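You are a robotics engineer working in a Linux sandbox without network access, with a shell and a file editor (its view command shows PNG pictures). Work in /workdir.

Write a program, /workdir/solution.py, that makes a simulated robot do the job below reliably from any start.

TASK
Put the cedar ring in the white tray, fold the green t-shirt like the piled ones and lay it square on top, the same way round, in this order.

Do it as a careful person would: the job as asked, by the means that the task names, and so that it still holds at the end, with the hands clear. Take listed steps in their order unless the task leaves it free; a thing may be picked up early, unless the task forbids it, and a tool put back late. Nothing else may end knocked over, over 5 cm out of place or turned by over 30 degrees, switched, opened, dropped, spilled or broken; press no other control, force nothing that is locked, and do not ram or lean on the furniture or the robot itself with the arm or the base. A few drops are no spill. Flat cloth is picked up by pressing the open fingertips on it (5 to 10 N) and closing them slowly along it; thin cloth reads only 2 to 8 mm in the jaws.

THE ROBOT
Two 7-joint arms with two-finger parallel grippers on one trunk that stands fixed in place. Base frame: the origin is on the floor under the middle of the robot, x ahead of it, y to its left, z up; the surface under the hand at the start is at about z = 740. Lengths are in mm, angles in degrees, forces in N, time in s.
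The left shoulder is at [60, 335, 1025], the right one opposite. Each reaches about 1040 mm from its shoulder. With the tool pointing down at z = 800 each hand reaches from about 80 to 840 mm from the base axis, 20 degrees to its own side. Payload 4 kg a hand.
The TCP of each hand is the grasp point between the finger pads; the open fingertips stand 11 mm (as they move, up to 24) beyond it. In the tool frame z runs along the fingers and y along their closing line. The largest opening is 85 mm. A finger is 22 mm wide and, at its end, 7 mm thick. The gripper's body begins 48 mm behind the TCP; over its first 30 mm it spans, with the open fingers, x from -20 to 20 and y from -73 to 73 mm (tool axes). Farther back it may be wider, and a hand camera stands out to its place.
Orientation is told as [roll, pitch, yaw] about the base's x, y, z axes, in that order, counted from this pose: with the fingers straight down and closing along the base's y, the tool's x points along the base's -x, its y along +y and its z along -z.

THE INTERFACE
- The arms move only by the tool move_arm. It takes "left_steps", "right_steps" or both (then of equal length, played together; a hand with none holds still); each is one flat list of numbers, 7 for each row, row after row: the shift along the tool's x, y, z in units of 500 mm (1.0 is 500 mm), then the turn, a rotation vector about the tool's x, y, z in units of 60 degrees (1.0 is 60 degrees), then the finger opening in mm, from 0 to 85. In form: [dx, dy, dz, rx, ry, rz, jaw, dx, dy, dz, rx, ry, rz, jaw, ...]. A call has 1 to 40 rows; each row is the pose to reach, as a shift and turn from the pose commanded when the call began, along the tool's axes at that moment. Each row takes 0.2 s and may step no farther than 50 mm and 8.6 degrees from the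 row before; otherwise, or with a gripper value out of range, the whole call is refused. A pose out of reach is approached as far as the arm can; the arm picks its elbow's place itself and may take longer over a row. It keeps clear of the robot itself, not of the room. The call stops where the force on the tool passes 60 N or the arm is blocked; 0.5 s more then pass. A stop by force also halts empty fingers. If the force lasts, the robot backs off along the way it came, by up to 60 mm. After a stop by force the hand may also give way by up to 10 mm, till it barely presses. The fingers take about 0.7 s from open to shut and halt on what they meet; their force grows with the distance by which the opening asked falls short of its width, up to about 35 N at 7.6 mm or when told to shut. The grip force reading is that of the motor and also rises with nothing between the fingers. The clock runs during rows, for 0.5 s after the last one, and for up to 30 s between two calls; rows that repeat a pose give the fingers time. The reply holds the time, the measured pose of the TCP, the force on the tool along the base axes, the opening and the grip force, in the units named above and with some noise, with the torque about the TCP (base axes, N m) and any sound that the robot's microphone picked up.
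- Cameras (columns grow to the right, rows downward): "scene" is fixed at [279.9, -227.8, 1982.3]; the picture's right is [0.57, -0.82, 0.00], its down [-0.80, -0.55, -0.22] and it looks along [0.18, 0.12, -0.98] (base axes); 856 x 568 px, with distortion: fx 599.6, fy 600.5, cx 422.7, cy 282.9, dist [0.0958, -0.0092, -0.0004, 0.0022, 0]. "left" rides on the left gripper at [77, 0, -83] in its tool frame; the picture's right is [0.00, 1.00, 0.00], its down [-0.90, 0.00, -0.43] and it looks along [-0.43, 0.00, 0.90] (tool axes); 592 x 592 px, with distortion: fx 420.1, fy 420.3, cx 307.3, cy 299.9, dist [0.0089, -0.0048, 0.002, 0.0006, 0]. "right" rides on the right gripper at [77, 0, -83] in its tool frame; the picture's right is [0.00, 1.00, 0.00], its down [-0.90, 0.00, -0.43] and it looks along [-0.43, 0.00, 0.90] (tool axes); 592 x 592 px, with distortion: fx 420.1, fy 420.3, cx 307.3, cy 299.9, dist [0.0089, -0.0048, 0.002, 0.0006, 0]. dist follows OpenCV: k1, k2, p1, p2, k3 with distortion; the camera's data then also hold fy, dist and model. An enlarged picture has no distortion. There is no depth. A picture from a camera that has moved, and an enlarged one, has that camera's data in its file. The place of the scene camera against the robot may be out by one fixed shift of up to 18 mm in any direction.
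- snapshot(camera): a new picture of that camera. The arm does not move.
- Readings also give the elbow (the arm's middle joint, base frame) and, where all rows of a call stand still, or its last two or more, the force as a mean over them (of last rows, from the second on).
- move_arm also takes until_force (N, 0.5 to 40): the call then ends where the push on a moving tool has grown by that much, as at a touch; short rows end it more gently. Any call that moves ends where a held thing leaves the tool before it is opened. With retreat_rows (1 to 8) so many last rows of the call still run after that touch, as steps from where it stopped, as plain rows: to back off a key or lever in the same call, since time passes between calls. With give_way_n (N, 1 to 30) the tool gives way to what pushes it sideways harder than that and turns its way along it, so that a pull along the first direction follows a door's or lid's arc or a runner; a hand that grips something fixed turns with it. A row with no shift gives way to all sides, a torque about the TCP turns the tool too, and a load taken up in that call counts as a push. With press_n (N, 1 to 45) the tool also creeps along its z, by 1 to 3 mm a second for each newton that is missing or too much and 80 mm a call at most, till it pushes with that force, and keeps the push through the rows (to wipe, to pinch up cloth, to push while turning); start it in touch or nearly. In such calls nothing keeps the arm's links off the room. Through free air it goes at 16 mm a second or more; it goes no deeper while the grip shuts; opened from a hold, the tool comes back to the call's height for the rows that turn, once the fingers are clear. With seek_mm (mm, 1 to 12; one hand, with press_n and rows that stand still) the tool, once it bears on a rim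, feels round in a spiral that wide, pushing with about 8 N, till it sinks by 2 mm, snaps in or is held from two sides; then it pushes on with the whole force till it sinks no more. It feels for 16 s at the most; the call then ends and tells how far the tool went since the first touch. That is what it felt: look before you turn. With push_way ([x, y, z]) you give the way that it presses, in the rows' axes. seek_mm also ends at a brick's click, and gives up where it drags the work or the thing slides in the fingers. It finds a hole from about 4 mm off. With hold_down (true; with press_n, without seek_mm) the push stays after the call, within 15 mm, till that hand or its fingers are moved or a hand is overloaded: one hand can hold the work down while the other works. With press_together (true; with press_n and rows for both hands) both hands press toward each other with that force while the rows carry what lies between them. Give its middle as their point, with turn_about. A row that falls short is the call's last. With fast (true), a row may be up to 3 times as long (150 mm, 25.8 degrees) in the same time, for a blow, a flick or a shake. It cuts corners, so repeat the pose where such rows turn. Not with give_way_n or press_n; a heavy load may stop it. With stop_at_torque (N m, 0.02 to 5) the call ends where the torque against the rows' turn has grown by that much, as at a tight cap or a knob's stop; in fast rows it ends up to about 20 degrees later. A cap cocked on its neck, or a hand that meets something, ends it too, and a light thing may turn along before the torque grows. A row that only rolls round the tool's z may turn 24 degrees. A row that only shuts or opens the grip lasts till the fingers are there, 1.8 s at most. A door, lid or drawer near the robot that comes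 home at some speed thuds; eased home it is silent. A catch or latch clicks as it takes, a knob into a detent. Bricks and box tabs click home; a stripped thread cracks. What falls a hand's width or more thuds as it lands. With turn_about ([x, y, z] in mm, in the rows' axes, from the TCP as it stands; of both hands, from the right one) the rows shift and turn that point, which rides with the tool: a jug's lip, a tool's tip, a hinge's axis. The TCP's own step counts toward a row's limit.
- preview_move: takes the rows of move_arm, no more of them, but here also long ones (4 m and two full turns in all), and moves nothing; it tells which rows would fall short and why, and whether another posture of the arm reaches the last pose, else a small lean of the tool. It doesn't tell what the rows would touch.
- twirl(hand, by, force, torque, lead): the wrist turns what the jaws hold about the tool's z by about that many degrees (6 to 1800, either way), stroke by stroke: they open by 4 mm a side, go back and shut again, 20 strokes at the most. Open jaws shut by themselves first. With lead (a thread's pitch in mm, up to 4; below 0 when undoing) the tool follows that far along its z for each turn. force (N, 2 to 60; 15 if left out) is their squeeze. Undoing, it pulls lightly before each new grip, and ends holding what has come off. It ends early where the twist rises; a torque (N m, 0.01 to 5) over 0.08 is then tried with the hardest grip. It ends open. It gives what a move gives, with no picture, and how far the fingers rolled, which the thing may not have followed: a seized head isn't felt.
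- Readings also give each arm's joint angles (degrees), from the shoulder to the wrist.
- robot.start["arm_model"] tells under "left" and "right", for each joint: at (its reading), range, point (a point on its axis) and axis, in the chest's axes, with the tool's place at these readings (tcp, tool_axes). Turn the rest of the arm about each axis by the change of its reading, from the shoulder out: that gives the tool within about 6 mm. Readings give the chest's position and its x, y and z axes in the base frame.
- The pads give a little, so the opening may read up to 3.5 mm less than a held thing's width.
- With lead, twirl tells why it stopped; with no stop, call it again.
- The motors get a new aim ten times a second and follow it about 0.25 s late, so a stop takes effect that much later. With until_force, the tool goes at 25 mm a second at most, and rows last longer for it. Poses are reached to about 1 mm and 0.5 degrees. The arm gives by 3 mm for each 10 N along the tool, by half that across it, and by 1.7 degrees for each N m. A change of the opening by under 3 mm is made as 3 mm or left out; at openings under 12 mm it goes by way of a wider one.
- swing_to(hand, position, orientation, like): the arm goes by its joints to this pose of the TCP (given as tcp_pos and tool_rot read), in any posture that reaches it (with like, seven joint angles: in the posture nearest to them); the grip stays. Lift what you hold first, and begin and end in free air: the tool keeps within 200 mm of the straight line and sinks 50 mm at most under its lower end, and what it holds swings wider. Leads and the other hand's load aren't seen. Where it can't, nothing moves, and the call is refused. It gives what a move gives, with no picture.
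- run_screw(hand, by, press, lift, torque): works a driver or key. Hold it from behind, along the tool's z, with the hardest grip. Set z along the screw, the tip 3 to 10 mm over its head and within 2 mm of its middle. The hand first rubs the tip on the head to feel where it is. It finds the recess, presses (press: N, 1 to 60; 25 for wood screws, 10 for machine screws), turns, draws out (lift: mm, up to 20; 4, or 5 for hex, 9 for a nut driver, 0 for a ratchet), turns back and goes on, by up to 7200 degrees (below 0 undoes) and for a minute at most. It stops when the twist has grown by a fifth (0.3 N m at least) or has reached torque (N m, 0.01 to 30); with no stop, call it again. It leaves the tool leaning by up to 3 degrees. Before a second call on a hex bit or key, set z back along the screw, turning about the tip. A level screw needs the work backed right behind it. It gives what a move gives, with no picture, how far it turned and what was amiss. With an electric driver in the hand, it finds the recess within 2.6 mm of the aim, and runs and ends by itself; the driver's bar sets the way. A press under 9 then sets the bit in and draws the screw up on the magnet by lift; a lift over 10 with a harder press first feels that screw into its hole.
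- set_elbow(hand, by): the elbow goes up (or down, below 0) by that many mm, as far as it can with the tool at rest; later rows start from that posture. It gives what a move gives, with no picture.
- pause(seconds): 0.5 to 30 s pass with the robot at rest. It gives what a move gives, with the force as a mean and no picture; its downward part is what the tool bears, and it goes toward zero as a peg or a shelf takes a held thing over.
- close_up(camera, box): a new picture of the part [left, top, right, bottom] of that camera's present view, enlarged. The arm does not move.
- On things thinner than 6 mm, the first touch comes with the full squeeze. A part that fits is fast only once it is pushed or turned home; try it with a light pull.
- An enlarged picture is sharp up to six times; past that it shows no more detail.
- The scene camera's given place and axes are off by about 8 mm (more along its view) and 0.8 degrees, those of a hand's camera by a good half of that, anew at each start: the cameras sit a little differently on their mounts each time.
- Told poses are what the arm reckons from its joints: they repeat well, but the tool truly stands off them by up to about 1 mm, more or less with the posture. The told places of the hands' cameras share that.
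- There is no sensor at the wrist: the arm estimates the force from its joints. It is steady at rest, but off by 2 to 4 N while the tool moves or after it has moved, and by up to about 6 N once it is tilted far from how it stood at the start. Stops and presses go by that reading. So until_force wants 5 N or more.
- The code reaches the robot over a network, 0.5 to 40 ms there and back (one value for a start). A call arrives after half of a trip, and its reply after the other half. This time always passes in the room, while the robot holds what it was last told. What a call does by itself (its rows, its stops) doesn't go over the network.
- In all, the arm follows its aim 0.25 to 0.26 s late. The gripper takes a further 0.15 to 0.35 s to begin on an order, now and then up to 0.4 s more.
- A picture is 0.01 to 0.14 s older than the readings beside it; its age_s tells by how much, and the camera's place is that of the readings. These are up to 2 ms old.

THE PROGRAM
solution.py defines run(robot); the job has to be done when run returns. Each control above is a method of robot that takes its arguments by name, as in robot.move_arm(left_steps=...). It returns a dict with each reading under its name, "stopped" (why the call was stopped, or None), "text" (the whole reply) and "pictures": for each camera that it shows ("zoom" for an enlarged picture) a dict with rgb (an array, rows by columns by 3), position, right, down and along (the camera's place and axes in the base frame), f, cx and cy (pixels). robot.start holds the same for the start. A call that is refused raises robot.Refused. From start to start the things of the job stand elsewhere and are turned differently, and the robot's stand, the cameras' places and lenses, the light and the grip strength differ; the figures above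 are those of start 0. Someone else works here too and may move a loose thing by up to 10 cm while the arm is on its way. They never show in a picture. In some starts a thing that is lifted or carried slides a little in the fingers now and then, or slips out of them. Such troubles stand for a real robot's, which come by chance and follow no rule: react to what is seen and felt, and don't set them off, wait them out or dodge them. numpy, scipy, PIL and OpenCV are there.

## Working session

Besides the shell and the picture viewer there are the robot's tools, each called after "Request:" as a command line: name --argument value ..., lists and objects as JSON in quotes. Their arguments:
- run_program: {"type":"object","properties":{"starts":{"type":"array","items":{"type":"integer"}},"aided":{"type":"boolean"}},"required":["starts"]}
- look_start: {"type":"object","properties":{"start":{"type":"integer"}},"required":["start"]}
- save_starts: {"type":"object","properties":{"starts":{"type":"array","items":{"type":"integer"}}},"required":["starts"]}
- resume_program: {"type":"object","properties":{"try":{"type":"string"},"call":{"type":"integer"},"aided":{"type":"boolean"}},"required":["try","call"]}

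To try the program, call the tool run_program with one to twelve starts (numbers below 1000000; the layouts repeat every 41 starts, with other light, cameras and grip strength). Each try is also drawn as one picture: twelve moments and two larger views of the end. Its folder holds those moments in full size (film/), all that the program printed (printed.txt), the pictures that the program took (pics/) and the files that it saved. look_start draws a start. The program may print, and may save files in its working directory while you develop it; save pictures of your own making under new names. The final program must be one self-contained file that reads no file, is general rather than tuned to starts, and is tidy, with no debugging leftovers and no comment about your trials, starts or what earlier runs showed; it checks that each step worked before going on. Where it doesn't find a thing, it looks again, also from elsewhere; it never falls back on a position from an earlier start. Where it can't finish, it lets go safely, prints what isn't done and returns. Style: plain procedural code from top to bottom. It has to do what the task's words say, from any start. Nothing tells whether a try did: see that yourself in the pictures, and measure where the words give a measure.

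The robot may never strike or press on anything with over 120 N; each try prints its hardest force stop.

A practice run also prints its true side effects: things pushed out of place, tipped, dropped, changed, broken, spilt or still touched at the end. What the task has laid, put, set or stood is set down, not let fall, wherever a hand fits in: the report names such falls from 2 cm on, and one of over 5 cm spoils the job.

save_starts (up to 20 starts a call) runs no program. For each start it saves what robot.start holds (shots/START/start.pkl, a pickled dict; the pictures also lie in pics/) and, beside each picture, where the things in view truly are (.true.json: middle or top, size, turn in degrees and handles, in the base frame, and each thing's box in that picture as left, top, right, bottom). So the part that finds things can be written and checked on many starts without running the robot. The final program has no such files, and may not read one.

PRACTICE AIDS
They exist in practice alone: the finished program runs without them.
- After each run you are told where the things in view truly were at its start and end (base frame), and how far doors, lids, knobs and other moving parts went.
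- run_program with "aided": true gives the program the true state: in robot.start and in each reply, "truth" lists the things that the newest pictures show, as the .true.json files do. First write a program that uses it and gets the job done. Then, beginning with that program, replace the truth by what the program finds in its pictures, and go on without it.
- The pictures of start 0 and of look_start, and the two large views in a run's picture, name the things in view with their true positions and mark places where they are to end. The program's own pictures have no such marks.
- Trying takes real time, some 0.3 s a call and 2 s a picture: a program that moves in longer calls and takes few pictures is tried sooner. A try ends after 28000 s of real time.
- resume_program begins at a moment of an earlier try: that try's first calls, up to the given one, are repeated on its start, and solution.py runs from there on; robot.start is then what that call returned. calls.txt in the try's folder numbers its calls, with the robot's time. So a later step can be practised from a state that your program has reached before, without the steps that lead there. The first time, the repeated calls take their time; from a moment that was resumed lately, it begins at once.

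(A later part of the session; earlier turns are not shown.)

```bash
cd /workdir/dev; cat src/2_see.py
```

```text
# ---------------------------------------------------------------- seeing

def project(picture, points):
    d = points - picture["position"]
    x, y = (d @ picture[axis] / (d @ picture["along"]) for axis in ("right", "down"))
    k1, k2, p1, p2, k3 = picture.get("dist", np.zeros(5))
    r2 = x * x + y * y
    gain = 1 + r2 * (k1 + r2 * (k2 + r2 * k3))
    column = picture["cx"] + picture["f"] * (x * gain + 2 * p1 * x * y + p2 * (r2 + 2 * x * x))
    line = picture["cy"] + picture.get("fy", picture["f"]) * (y * gain + 2 * p2 * x * y + p1 * (r2 + 2 * y * y))
    return column.astype(np.float32), line.astype(np.float32)


def top_view(picture, z):
    """The picture laid on the level plane at height z: each pixel's place, and its colour against the table's.

    Brightness, red over green and green over blue are logarithms, so the light and the camera's cast drop out.
    """
    ticks = np.linspace(-0.8, 0.8, 600) * (picture["position"][2] - z)
    places = np.dstack(np.meshgrid(ticks, ticks, indexing="ij")) + picture["position"][:2]
    rgb = cv2.remap(picture["rgb"], *project(picture, np.dstack([places, np.full(places.shape[:2], z)])), cv2.INTER_LINEAR)
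    logs = np.log(cv2.GaussianBlur(rgb.astype(np.float32), (0, 0), 1.0) + 4)
    colours = np.dstack([logs.mean(2), -np.diff(logs, axis=2)])
    key = picture["camera"] + " wood"
    if key not in S:
        light, red, yellow = colours.transpose(2, 0, 1)
        S[key] = np.median(colours[(light > np.median(light)) & (abs(red - 0.2) < 0.12) & (abs(yellow - 0.3) < 0.14)], axis=0)
    light, red, yellow = (colours - S[key]).transpose(2, 0, 1)
    return dict(places=places, pixel=ticks[1] - ticks[0], light=light,
                wood=(abs(red) < 0.07) & (abs(yellow) < 0.09) & (light > -0.55),
                green=((red < -0.27) & (yellow > -0.2)) | ((red < 0.08) & (yellow > 0.35)),
                print=(yellow > 0.55) & (abs(red) < 0.15),
                orange=(yellow > 0.3) & (red > 0.12) & (red < 0.2 + 0.4 * yellow),
                cedar=(red > 0.22) & (yellow < 0.9 * red) & (red < 0.62),
                white=(red < -0.05) & (red > -0.25) & (yellow < -0.08) & (light > -0.15))


def outlines(view, colour, least):
    """The outlines of the patches of that colour that are wider than least, the largest first."""
    size = max(1, round(least / view["pixel"] / 2)) * 2 + 1
    mask = cv2.morphologyEx(view[colour].astype(np.uint8), cv2.MORPH_OPEN, cv2.getStructuringElement(cv2.MORPH_ELLIPSE, (size, size)))
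    found = sorted(cv2.findContours(mask, cv2.RETR_EXTERNAL, cv2.CHAIN_APPROX_NONE)[0], key=cv2.contourArea, reverse=True)
    return [view["places"][c[:, 0, 1], c[:, 0, 0]] for c in found if len(c) > 20]


def area(outline):
    return cv2.contourArea(outline.astype(np.float32))


def centroid(outline):
    m = cv2.moments(outline.astype(np.float32))
    return np.array([m["m10"], m["m01"]]) / m["m00"]


def rectangle(outline):
    """Middle, size and angle of the least rectangle round the outline; its first side is the one nearest to x."""
    angle = wrap(cv2.minAreaRect(outline.astype(np.float32))[2], 90)
    own = outline @ frame(angle).T
    return (own.min(0) + own.max(0)) / 2 @ frame(angle), np.ptp(own, axis=0), angle


def resample(outline, step):
    closed = np.vstack([outline, outline[:1]])
    run_length = np.r_[0, np.cumsum(np.linalg.norm(np.diff(closed, axis=0), axis=1))]
    return np.column_stack([np.interp(np.arange(0, run_length[-1], step), run_length, v) for v in closed.T])


def snapshot(hand):
    """A picture from that hand, with the camera's place corrected by what is known of its error."""
    reply = S["robot"].snapshot(camera=hand)
    log_truth(reply)
    picture = dict(reply["pictures"][hand], camera=hand)
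    error = S.get(hand + " error", np.zeros(2)) * (0.5 + 0.5 * (picture["position"][2] - TABLE) / VIEW_HEIGHT)
    picture["position"] = picture["position"] - error @ [picture["right"], picture["down"]]
    return picture


def look_down(hand, xy, yaw=180.0):
    """A picture from straight above xy, with the other hand out of the way."""
    lean = -CAMERA_TILT * way(yaw)
    place = np.r_[xy, TABLE + VIEW_HEIGHT] - tool_axes(yaw, lean) @ CAMERA_PLACE
    go({h: dict(p=place, yaw=yaw, lean=lean, jaw=85) if h == hand else at(rest_pose(h)) for h in HANDS})
    untwist()
    return snapshot(hand)


def shirt_in(picture, z=TABLE + 4):
    found = [o for o in outlines(top_view(picture, z), "green", 4) if area(o) > 8000]
    return resample(found[0], 2.0) if found else None


def ring_in(picture):
    """The middle of the ring's underside; its height follows from how large the ring looks."""
    view, eye = top_view(picture, TABLE), picture["position"]
    for outline in outlines(view, "cedar", 6):
        narrow, wide = sorted(cv2.minAreaRect(outline.astype(np.float32))[1])
        middle = centroid(outline)
        place = eye + (np.r_[middle, TABLE] - eye) * RING_WIDTH / narrow
        round_enough = wide < 1.3 * narrow and 0.7 < area(outline) / (narrow * wide) < 0.86
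        if round_enough and abs(place[2] - TABLE - 30) < 90 and S["front"] < place[0] < S["back"]:
            z = np.clip(place[2], TABLE + RING_HEIGHT, TABLE + 80) - RING_HEIGHT / 2
            return eye + (np.r_[middle, TABLE] - eye) * (eye[2] - z) / (eye[2] - TABLE) - [0, 0, RING_HEIGHT / 2]
    return None


def tray_in(picture):
    view = top_view(picture, TABLE + 30)
    view["white"] &= (view["places"][..., 0] > S["front"]) & (view["places"][..., 0] < S["back"])
    for outline in outlines(view, "white", 60):
        middle, size, angle = rectangle(outline)
        if size.min() > 150 and size.max() < 350 and area(outline) > 0.8 * size.prod():
            return dict(middle=middle, size=size, angle=angle)
    return None


def pile_in(picture):
    """The top shirt of the pile; its angle is the heading of the end where the collar's seams show."""
    view = top_view(picture, S["pile top"])
    for outline in outlines(view, "orange", 10):
        middle, size, angle = rectangle(outline)
        if size.min() > 150 and size.max() < 300 and area(outline) > 0.85 * size.prod():
            own = (view["places"] - middle) @ frame(angle).T / size
            seams = abs(view["light"] - cv2.GaussianBlur(view["light"], (0, 0), 3.0))
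            ends = [seams[(abs(own[..., 0] - end) < 0.13) & (abs(own[..., 1]) < 0.3)].mean() for end in (0.3, -0.3)]
            log("pile", middle, size, angle, np.array(ends) * 1000)
            return dict(middle=middle, size=size, angle=angle + 180 * np.argmax(ends))
    return None


def free_run(ticks, share, start):
    """The ends of the stretch round start in which the share of free table stays high."""
    blocked = np.r_[ticks[0], ticks[share < 0.75], ticks[-1]]
    return blocked[blocked < start].max(), blocked[blocked > start].min()


def measure_table(picture, heap):
    """Finds the front, the back and the middle line of the free part of the table round the heap."""
    view = top_view(picture, TABLE)
    x, y = view["places"][:, 0, 0], view["places"][0, :, 1]
    free = view["wood"] | (np.linalg.norm(view["places"] - centroid(heap), axis=2) < np.ptp(heap, axis=0).max() * 0.7)
    middle = centroid(heap)
    S["front"], S["back"] = free_run(x, free[:, abs(y - middle[1]) < 200].mean(1), middle[0])
    S["middle"] = np.mean(free_run(y, free[(x > middle[0]) & (x < S["back"])].mean(0), middle[1]))
    log("table", S["front"], S["back"], S["middle"])


def camera_error(pictures):
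    """The camera's sideways error, from two pictures that it took at one place, turned differently."""
    seen = [centroid(shirt_in(p)) for p in pictures]
    turned = [np.array([p["right"], p["down"]]).T[:2] for p in pictures]
    return np.linalg.solve(turned[0] - turned[1], seen[0] - seen[1])


def see_shirt():
    """The shirt's outline and the middle of its print, if that shows."""
    for aside in (0, 300, -300):
        picture = look_down("left" if aside >= 0 else "right", [S["front"] + 150, S["middle"] + aside])
        outline = shirt_in(picture)
        if outline is not None:
            view = top_view(picture, TABLE + 4)
            spots = [p for p in view["places"][view["print"]] if cv2.pointPolygonTest(outline.astype(np.float32), tuple(p), False) > 0]
            return outline, np.mean(spots, axis=0) if len(spots) * view["pixel"] ** 2 > 300 else None
    raise Trouble("the shirt is not in sight")


def fit(model, outline, starts):
    """Lays the model's points on the outline; gives the mean gap, the model's origin and its heading."""
    tree, results = cKDTree(outline), []
    for origin, angle in starts:
        for k in range(30):
            gaps, nearest = tree.query(model @ frame(angle) + origin)
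            weights = 1 / (1 + (gaps / max(4.0, 40.0 - 2 * k)) ** 2)
            own, seen = np.average(model, 0, weights), np.average(outline[nearest], 0, weights)
            H = ((model - own) * weights[:, None]).T @ (outline[nearest] - seen)
            angle = heading([H[0, 0] + H[1, 1], H[0, 1] - H[1, 0]])
            origin = seen - own @ frame(angle)
        results.append((np.minimum(gaps, 25).mean(), origin, angle))
    return min(results, key=lambda result: result[0])


def fit_shirt(outline):
    """How far the outline is from a flat shirt's, the middle of the hem and the heading from hem to collar."""
    model = resample(SHIRT, 6.0)
    return fit(model, outline, [(outline.mean(0) - model.mean(0) @ frame(a), a) for a in range(0, 360, 30)])


def corners(outline):
    """Indices of the places where the outline turns sharply outward."""
    before, after = outline - np.roll(outline, 15, axis=0), np.roll(outline, -15, axis=0) - outline
    turn = wrap(heading(after.T) - heading(before.T)) * np.sign(cv2.contourArea(outline.astype(np.float32), True))
    return [i for i in np.flatnonzero(turn > 40) if turn[i] >= np.take(turn, range(i - 14, i + 15), mode="wrap").max()]


def hem_of(outline):
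    """The two ends of the best straight edge that is as long as the hem and has the sides running off squarely."""
    best, points = None, corners(outline)
    for i in points:
        for j in points:
            edge = np.take(outline, range(i, i + (j - i) % len(outline) + 1), axis=0, mode="wrap")
            width = length(edge[-1] - edge[0])
            if not 250 < width < 345 or 2.0 * len(edge) > 1.25 * width:
                continue
            bow = abs((edge - edge[0]) @ way(heading(edge[-1] - edge[0]) + 90)).max()
            sides = [outline[(i - 45) % len(outline)] - edge[0], outline[(j + 45) % len(outline)] - edge[-1]]
            skew = [abs(side @ unit(edge[-1] - edge[0])) + 90 - length(side) for side in sides]
            cost = bow + 0.5 * abs(width - HEM_WIDTH) + 0.5 * min(skew) + 0.2 * max(skew)
            log("hem?", edge[0], edge[-1], width, bow, np.array(skew), cost)
            if cost < 50 and (best is None or cost < best[0]):
                best = cost, edge[0], edge[-1]
    return best and best[1:]


def edge_at(own, axis, place, sign, band=8.0):
    """The outermost reach of the outline along one axis, at a place on the other."""
    off = abs(own[:, 1 - axis] - place)
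    return sign * np.max(sign * own[off < off.min() + band, axis])
```

```bash
cd /workdir/dev; cat src/3_ring.py src/4_shirt.py
```

```text
# ---------------------------------------------------------------- the table and the ring

def survey():
    """Finds the shirt and the free part of the table, and measures the left camera's error on the way."""
    for h in HANDS[::-1]:
        swing(h, rest_pose(h))
    for hand, xy in (("left", (420, 50)), ("left", (500, 350)), ("right", (500, -300))):
        heap = shirt_in(look_down(hand, xy))
        if heap is not None:
            break
    else:
        raise Trouble("the shirt is not in sight")
    above = centroid(heap) - [60, 0]
    S["left error"] = camera_error([look_down("left", above, yaw) for yaw in (90.0, 180.0)])
    picture = snapshot("left")
    measure_table(picture, shirt_in(picture))
    S["spot"] = handover_spot(picture)
    log("error", S["left error"], "spot", S["spot"])


def handover_spot(picture):
    """A bare place on the table, as near to both shoulders as there is one."""
    view = top_view(picture, TABLE)
    bare = cv2.morphologyEx(view["wood"].astype(np.uint8), cv2.MORPH_CLOSE, np.ones((5, 5)))
    places = view["places"][cv2.distanceTransform(bare, cv2.DIST_L2, 5) * view["pixel"] > 80]
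    if not len(places):
        raise Trouble("the table has no bare place")
    return places[cdist(places, [shoulder(h)[:2] for h in HANDS]).max(1).argmin()]


def find(name, finder, first):
    """Looks down on the stretch of the table first mm left of its middle, then on the others, till the finder sees its thing."""
    for forward in (130, 260):
        for aside in sorted((440, 0, -440), key=lambda a: abs(a - first)):
            thing = finder(look_down("left" if aside >= 0 else "right", [S["front"] + forward, S["middle"] + aside]))
            if thing is not None:
                return thing
    raise Trouble(f"the {name} is not in sight")


def lies_in(tray, point):
    return bool(np.all(abs(frame(tray["angle"]) @ (point[:2] - tray["middle"])) < tray["size"] / 2 - 20))


def nearest_hand(point):
    return min(HANDS, key=lambda h: length(point[:2] - shoulder(h)[:2]))


def take_ring(hand, ring):
    """Follows the ring from close above, feels for what it lies on and grips it; gives that height."""
    for _ in range(4):
        pose = grip_pose(hand, ring, 90)
        go({hand: at(pose, 150, 85)}, {hand: at(pose, 50, 85)}, still([hand]))
        seen = ring_in(snapshot(hand))
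        if seen is None:
            raise Trouble("the ring is no longer there")
        moved, ring = length((seen - ring)[:2]), seen
        if moved < 20:
            break
    pose = grip_pose(hand, ring, 90)
    go({hand: at(pose, 25, 72)}, still([hand]))
    if not go({hand: at(pose, -30, 72)}, step=5, until_force=6):
        raise Trouble("nothing is felt under the ring")
    ground = S[hand][2] + drawn_back(72)
    brief("ground %.1f ring %s" % (ground, ring.round()), [hand])
    go({hand: dict(p=np.r_[S[hand][:2], ground + 3 - drawn_back(RING_WIDTH)])}, {hand: dict(jaw=0)})
    brief("ring", [hand])
    if abs(opening(hand) - RING_WIDTH) > 5:
        raise Trouble("the ring is not in the fingers")
    return ground


def set_ring_down(hand, way_points, height):
    """Carries the ring at that height and lowers it at the last point till it touches."""
    poses = [grip_pose(hand, np.r_[xy, height], 90) for xy in way_points]
    go({hand: dict(p=np.r_[S[hand][:2], height])}, *[{hand: at(q)} for q in poses], {hand: at(poses[-1], TABLE + 25 - height)}, still([hand]), step=35)
    touched = go({hand: at(poses[-1], TABLE - 12 - height)}, step=5, until_force=6)
    brief("set %s" % touched, [hand])
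    go({hand: dict(jaw=70), "rows": 2}, {hand: dict(by=[0, 0, 150])})


def back_off():
    """Lays down what the hands still hold, opens them and lifts them clear."""
    for h in HANDS:
        try:
            go({h: dict(jaw=max(opening(h) + 20, 40) if opening(h) < 65 else 85), "rows": 2}, {h: dict(p=np.r_[S[h][:2], max(S[h][2], TABLE + 200)])})
        except Trouble as trouble:
            log("back off", trouble)


def put_ring_in_tray():
    """Where one hand does not reach both the ring and the tray, the ring changes hands on the table."""
    tray, aside = find("tray", tray_in, -440), 440
    for _ in range(8):
        try:
            ring = find("ring", ring_in, aside)
            aside, hand = ring[1] - S["middle"], nearest_hand(tray["middle"])
            direct = length((ring - shoulder(hand))[:2]) < 700 or nearest_hand(ring) == hand
            log("ring at", ring, direct)
            if direct:
                tray = find("tray", tray_in, tray["middle"][1] - S["middle"])
                if lies_in(tray, ring):
                    return
            else:
                hand = nearest_hand(ring)
            go({h: at(rest_pose(h)) for h in HANDS if h != hand})
            ground = take_ring(hand, ring)
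            if direct:
                set_ring_down(hand, [tray["middle"] - [25, 0]], TABLE + 80)
            else:
                set_ring_down(hand, [[S["front"] + 85, ring[1] - SIDE[hand] * 150], S["spot"]], ground + 20)
            aside = S[hand][1] - S["middle"]
        except Trouble as trouble:
            log("trouble", trouble)
            back_off()
    raise Trouble("the ring is not in the tray")


def measure_pile():
    """Finds the pile and feels how high it is."""
    S["pile top"] = TABLE + 40
    middle = find("pile", pile_in, 440)["middle"]
    hand = nearest_hand(middle)
    pose = grip_pose(hand, np.r_[middle, TABLE], 90)
    go({hand: at(pose, 200, 40)}, {hand: at(pose, 100, 40)}, still([hand]))
    if not go({hand: at(pose, 0, 40)}, step=5, until_force=6):
        raise Trouble("the pile is not felt where it shows")
    S["pile top"] = S[hand][2] + drawn_back(40)
    log("pile top", S["pile top"])
    go({hand: at(pose, 200, 40)})
    return find("pile", pile_in, middle[1] - S["middle"])


# ---------------------------------------------------------------- spreading the shirt

def centre_line():
    """Where the shirt is laid: on the table's middle, or as near to it as suits both arms."""
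    return float(np.clip(0, S["middle"] - 50, S["middle"] + 45))


def tip_grip(hand, outline, tip):
    """A pinch just inside a tip of the outline, closing along the tip."""
    inward = unit(outline[np.linalg.norm(outline - tip, axis=1) < 70].mean(0) - tip)
    return grip_pose(hand, np.r_[tip + 12 * inward, TABLE], heading(inward))


def draw_out(outline, tip, toward):
    """Lifts the shirt by one tip and lays it out across the table, over itself."""
    hand = "left"
    pose = tip_grip(hand, outline, tip)
    natural = bearing(hand, tip) + 180
    turn = wrap(-90 * toward - heading(tip - centroid(outline)))
    if not pose[4:6].any():
        pose[3] = natural + wrap(pose[3] + turn / 2 - natural, 180) - turn / 2
    pose[3] = np.clip(pose[3], natural - 150, natural + 150)
    if not pinch({hand: pose}, 40):
        raise Trouble("no cloth in the fingers")
    x, y = S["front"] + 210, S["middle"] + 15
    yaw = np.clip(pose[3] + turn, natural - 140, natural + 140)
    go({hand: dict(by=[0, 0, 200])}, {hand: dict(p=[x, y - toward * 110, TABLE + V["hang"]])}, {hand: dict(yaw=yaw)}, still([hand], 3),
       {hand: dict(p=[x, y - toward * 60, TABLE + 286])}, {hand: dict(p=[x, y + toward * 220, TABLE + 16], lean=[0, 0])})
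    brief("drawn", [hand])
    let_go([hand], 40)


def pair(middle, gap, angle, yaws, **change):
    """A leg for both hands, gap apart round the middle, on a line turned by the angle from the y axis."""
    return {h: dict(p=middle + np.r_[SIDE[h] * gap / 2 * way(90 + angle), 0], yaw=yaws[h] + angle, **change) for h in HANDS}


def hang_up(place, yaws, widest):
    """Lifts what both hands hold to that place, draws it taut between them and gives their distance."""
    across = (S["left"] - S["right"])[:2]
    start, gap, angle = (S["left"] + S["right"])[:3] / 2 + [0, 0, 100], length(across), wrap(heading(across) - 90)
    gap = min(gap, widest - 20)
    go(each(HANDS, by=[0, 0, 100]), *[pair(start + (place - start) * f, gap, angle * (1 - f), yaws) for f in (0.25, 0.5, 0.75)],
       pair(place, gap, 0, yaws, lean=[10, 0]), still(HANDS))
    go(pair(place, widest, 0, yaws), step=10, until_force=5)
    brief("taut")
    if not holding(HANDS):
        raise Trouble("the cloth has left a hand")
    return length((S["left"] - S["right"])[:2])


def lay_by_tips(outline, tips):
    tips = dict(zip(HANDS, sorted(tips, key=lambda p: -p[1])))
    if not pinch({h: tip_grip(h, outline, tips[h]) for h in HANDS}, 40):
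        raise Trouble("no cloth in the fingers")
    x, y, yaws = S["front"], centre_line(), dict.fromkeys(HANDS, 180.0)
    gap = hang_up(np.array([x + 130, y, TABLE + 410]), yaws, 520) - 12
    go(pair([x + 65, y, TABLE + 346], gap, 0, yaws, lean=[0, 0]), pair([x + 345, y, TABLE + 46], gap, 0, yaws), pair([x + 405, y, TABLE + 11], gap, 0, yaws), step=40)
    let_go(HANDS, 40)


def lay_by_hem(outline, left, right, turned):
    """Lays the shirt by its hem corners, away from the robot or, if turned, across the table."""
    across = unit(left - right)
    inward = way(heading(across) + 90) * np.sign(way(heading(across) + 90) @ (centroid(outline) - left))
    angle, poses, yaws = wrap(heading(across) - 90), {}, {}
    end = -90.0 if turned else 0.0
    for h, corner in zip(HANDS, (left, right)):
        pose = grip_pose(h, np.r_[corner, TABLE], heading(inward))
        sideways = (way(pose[3]) @ inward) ** 2
        pose[:2] += (5 + 10 * sideways) * inward - (15 - 10 * sideways) * SIDE[h] * across
        yaws[h] = min(pose[3] - angle + np.array([-180, 0, 180]), key=lambda yaw: max(abs(yaw + a - bearing(h, corner) - 180) for a in (angle, end)))
        poses[h] = np.r_[pose[:3], yaws[h] + angle, pose[4:]]
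    if not pinch(poses, 30):
        raise Trouble("no cloth in the fingers")
    x, y = S["front"], centre_line()
    above = np.array([x + (240 if turned else 100), y, TABLE + 470])
    gap = min(hang_up(above, yaws, 310) - 10, 292)
    if turned:
        side = 1 if S["middle"] >= -15 else -1
        aside = np.array([x + 235, S["middle"] + side * 220, TABLE + 466])
        go(*[pair(above + (aside - above) * f, gap, end * f, yaws) for f in (0.25, 0.5, 0.75, 1)], pair(aside - [0, 0, 100], gap, end, yaws),
           pair([x + 235, -side * 30, TABLE + 11], gap, end, yaws, lean=[0, 0]), step=35)
    else:
        go(pair([x + V["x0"], y, TABLE + 461], gap, 0, yaws, lean=[0, 0]), still(HANDS, 4), pair([x + V["x0"] + 25, y, TABLE + 416], gap, 0, yaws),
           pair([x + V["x0"] + 395, y, TABLE + 56], gap, 0, yaws, lean=[10, 0]), {**pair([x + V["x0"] + 448, y, TABLE + 9], gap, 0, yaws, lean=[15, 0]), "step": 25}, step=35)
    brief("laid")
    right_corner = S["right"][:2].copy()
    let_go(HANDS)
    return right_corner if turned else None


def spread():
    """Lays the shirt out flat, face down and with the hem away from the robot; gives its outline and its axes."""
    handed_over, draws = None, 0
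    for _ in range(V["lays"]):
        outline, mark = see_shirt()
        misfit, origin, angle = fit_shirt(outline)
        hem = hem_of(outline)
        spans = cdist(outline, outline)
        log("shirt: misfit", misfit, origin, angle, "mark", mark, "hem", hem, "span", spans.max())
        if misfit < 8 and mark is None and abs(wrap(angle - 180)) < 12:
            return outline, origin, angle
        try:
            if hem:
                left, right = sorted(hem, key=lambda p: -p[1])
                turned = False
                if handed_over is not None:
                    left, right = sorted(hem, key=lambda p: length(p - handed_over))
                elif misfit < 10:
                    left, right = sorted(hem, key=lambda p: p @ way(angle + (90 if mark is None else -90)))
                    turned = abs(wrap(heading(left - right) - 90)) > 100
                    if turned:
                        left, right = right, left
                handed_over = None
                handed_over = lay_by_hem(outline, left, right, turned)
            elif spans.max() > 330:
                lay_by_tips(outline, outline[list(np.unravel_index(spans.argmax(), spans.shape))])
            else:
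                tips = outline[corners(outline)]
                tips = tips[np.argsort(-np.linalg.norm(tips - centroid(outline), axis=1))]
                tip = tips[0]
                if V["pick"] and not draws:
                    c = centroid(outline); d = way(heading(c - tips[0]) - 8); tip = c + d * (edge_at((outline - c) @ frame(heading(d)).T, 0, 0, 1))
                draws += 1
                draw_out(outline, tip, V["toward"])
        except Trouble as trouble:
            log("trouble", trouble)
            back_off()
    raise Trouble("the shirt does not lie flat")


# ---------------------------------------------------------------- folding

def turn_over(targets, rest):
    """Carries the pinched cloth over an arch to the targets and lets it go there."""
    start = {h: S[h].copy() for h in targets}
    legs = [{h: dict(p=[*(q[:2] + (targets[h] - q[:2]) * (1 - np.cos(np.pi * f)) / 2),
                        TABLE + 0.375 * length(targets[h] - q[:2]) * np.sin(np.pi * f) + rest * f], lean=q[4:6] * (1 - f))
             for h, q in start.items()} for f in np.linspace(0.1, 1, 10)]
    go(*legs, step=28)
    brief("over", targets)
    let_go(list(targets))


def fold_in(points, origin, angle, half_width):
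    """Folds these points of the shirt's side, one a hand, over the line half_width from its middle."""
    R = frame(angle)
    poses = {h: grip_pose(h, np.r_[p @ R + origin, TABLE], angle + 90) for h, p in points.items()}
    for _ in range(2):
        if pinch(poses, 30):
            break
        let_go(list(poses))
    turn_over({h: np.array([u, np.sign(v) * (2 * half_width + V["short"]) - v]) @ R + origin for h, (u, v) in points.items()}, 14)


def fold_side(outline, origin, angle, side, half_width):
    """side is 1 for the part to the left of the line from hem to collar, else -1."""
    own = (outline - origin) @ frame(angle).T
    upper = own[own[:, 0] > 230]
    cuff = upper[np.argmax(upper @ [0.2, side])] - [2, side * 12]
    along = edge_at(own, 0, side * 120, -1) + V["corner_u"]
    corner = np.array([along, edge_at(own, 1, along, side) - side * 6])
    near, other = HANDS[::-side] if abs(wrap(angle)) > 90 else HANDS[::side]
    log("side", side, near, corner, cuff)
    if V["side"] == "cross":
        fold_in({near: corner, other: cuff}, origin, angle, half_width)
    elif V["side"] == "plain":
        fold_in({other: corner, near: cuff}, origin, angle, half_width)
    else:
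        go({other: at(rest_pose(other))})
        fold_in({near: cuff}, origin, angle, half_width)
        own = (see_shirt()[0] - origin) @ frame(angle).T
        go({other: at(rest_pose(other))})
        along = edge_at(own, 0, side * 120, -1) + V["corner_u"]
        fold_in({near: np.array([along, edge_at(own, 1, along, side) - side * 6])}, origin, angle, half_width)


def fold_half(outline, origin, angle):
    R = frame(angle)
    own = (outline - origin) @ R.T
    poses, targets = {}, {}
    for h in HANDS:
        side = SIDE[h] * np.sign(R[1, 1])
        along = edge_at(own, 0, side * 65, -1) + V["half_u"]
        across = edge_at(own, 1, along, side) - side * V["half_in"]
        poses[h] = grip_pose(h, np.r_[[along, across] @ R + origin, TABLE], angle + 90)
        targets[h] = [V["hem_to"] - along, across] @ R + origin
    pinch(poses, 32)
    turn_over(targets, 22)


# ---------------------------------------------------------------- stacking

def stack(outline, pile):
    """Takes the packet by its fold with both hands and lays it, turned over, on the pile."""
    middle, size, angle = rectangle(outline)
    R = frame(angle)
    own = (outline - middle) @ R.T
    poses = {}
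    for h, yaw, lean in (("left", 90, -8), ("right", *V["right"])):
        across = edge_at(own, 1, size[0] / 2 - 35, SIDE[h]) - SIDE[h] * V["fold_side"]
        point = [edge_at(own, 0, across, 1) - V["fold_in"], across] @ R + middle
        poses[h] = np.r_[point, TABLE, yaw + angle, lean * R[1], 0]
    log("packet", middle, size, angle)
    pinch(poses, V["fold_jaw"], press=10)
    start, gap = (S["left"] + S["right"])[:3] / 2, length((S["left"] - S["right"])[:2])
    top, P = S["pile top"], frame(pile["angle"])
    yaws = {h: poses[h][3] - angle for h in HANDS}

    def leg(xy, z, turn, left=0.0):
        both = pair(np.r_[xy, z], gap, turn, yaws)
        both["left"]["lean"], both["right"]["lean"] = np.array([0, left]), np.array([0, V["right"][1]])
        return both

    def over_pile(along, up):
        return leg(pile["middle"] + (along + 4) * P[0], top + up, pile["angle"])

    go(leg(start[:2] - 30 * R[0], TABLE + 90, angle, -8), leg(start[:2] - 150 * R[0], TABLE + 260, angle, -8), leg(start[:2] - 150 * R[0], TABLE + 330, angle, -8),
       over_pile(99, 275), still(HANDS, 3), step=30)
    brief("hung")
    go(over_pile(110, 223), over_pile(-40, 63), over_pile(-98, 20), step=20)
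    brief("placed")
    let_go(HANDS, 34)


def job():
    survey()
    put_ring_in_tray()
    S["ring done"] = True
    pile = measure_pile()
    outline, origin, angle = spread()
    for side in (1, -1):
        fold_side(outline, origin, angle, side, 93)
        outline = see_shirt()[0]
    fold_half(outline, origin, angle)
    stack(see_shirt()[0], pile)
    outline = shirt_in(look_down("left", pile["middle"]), S["pile top"] + 12)
    middle, size, angle = rectangle(outline)
    log("result", middle - pile["middle"], size, angle - pile["angle"])


def run(robot):
    S.clear()
    S.update({h: np.array([0, 0, 0, 180.0, 0, 0, 85.0]) for h in HANDS}, robot=robot)
    note(robot.start, HANDS)
    variant(robot)
    try:
        job()
    except (Trouble, robot.Refused) as trouble:
        log("trouble", trouble)
```

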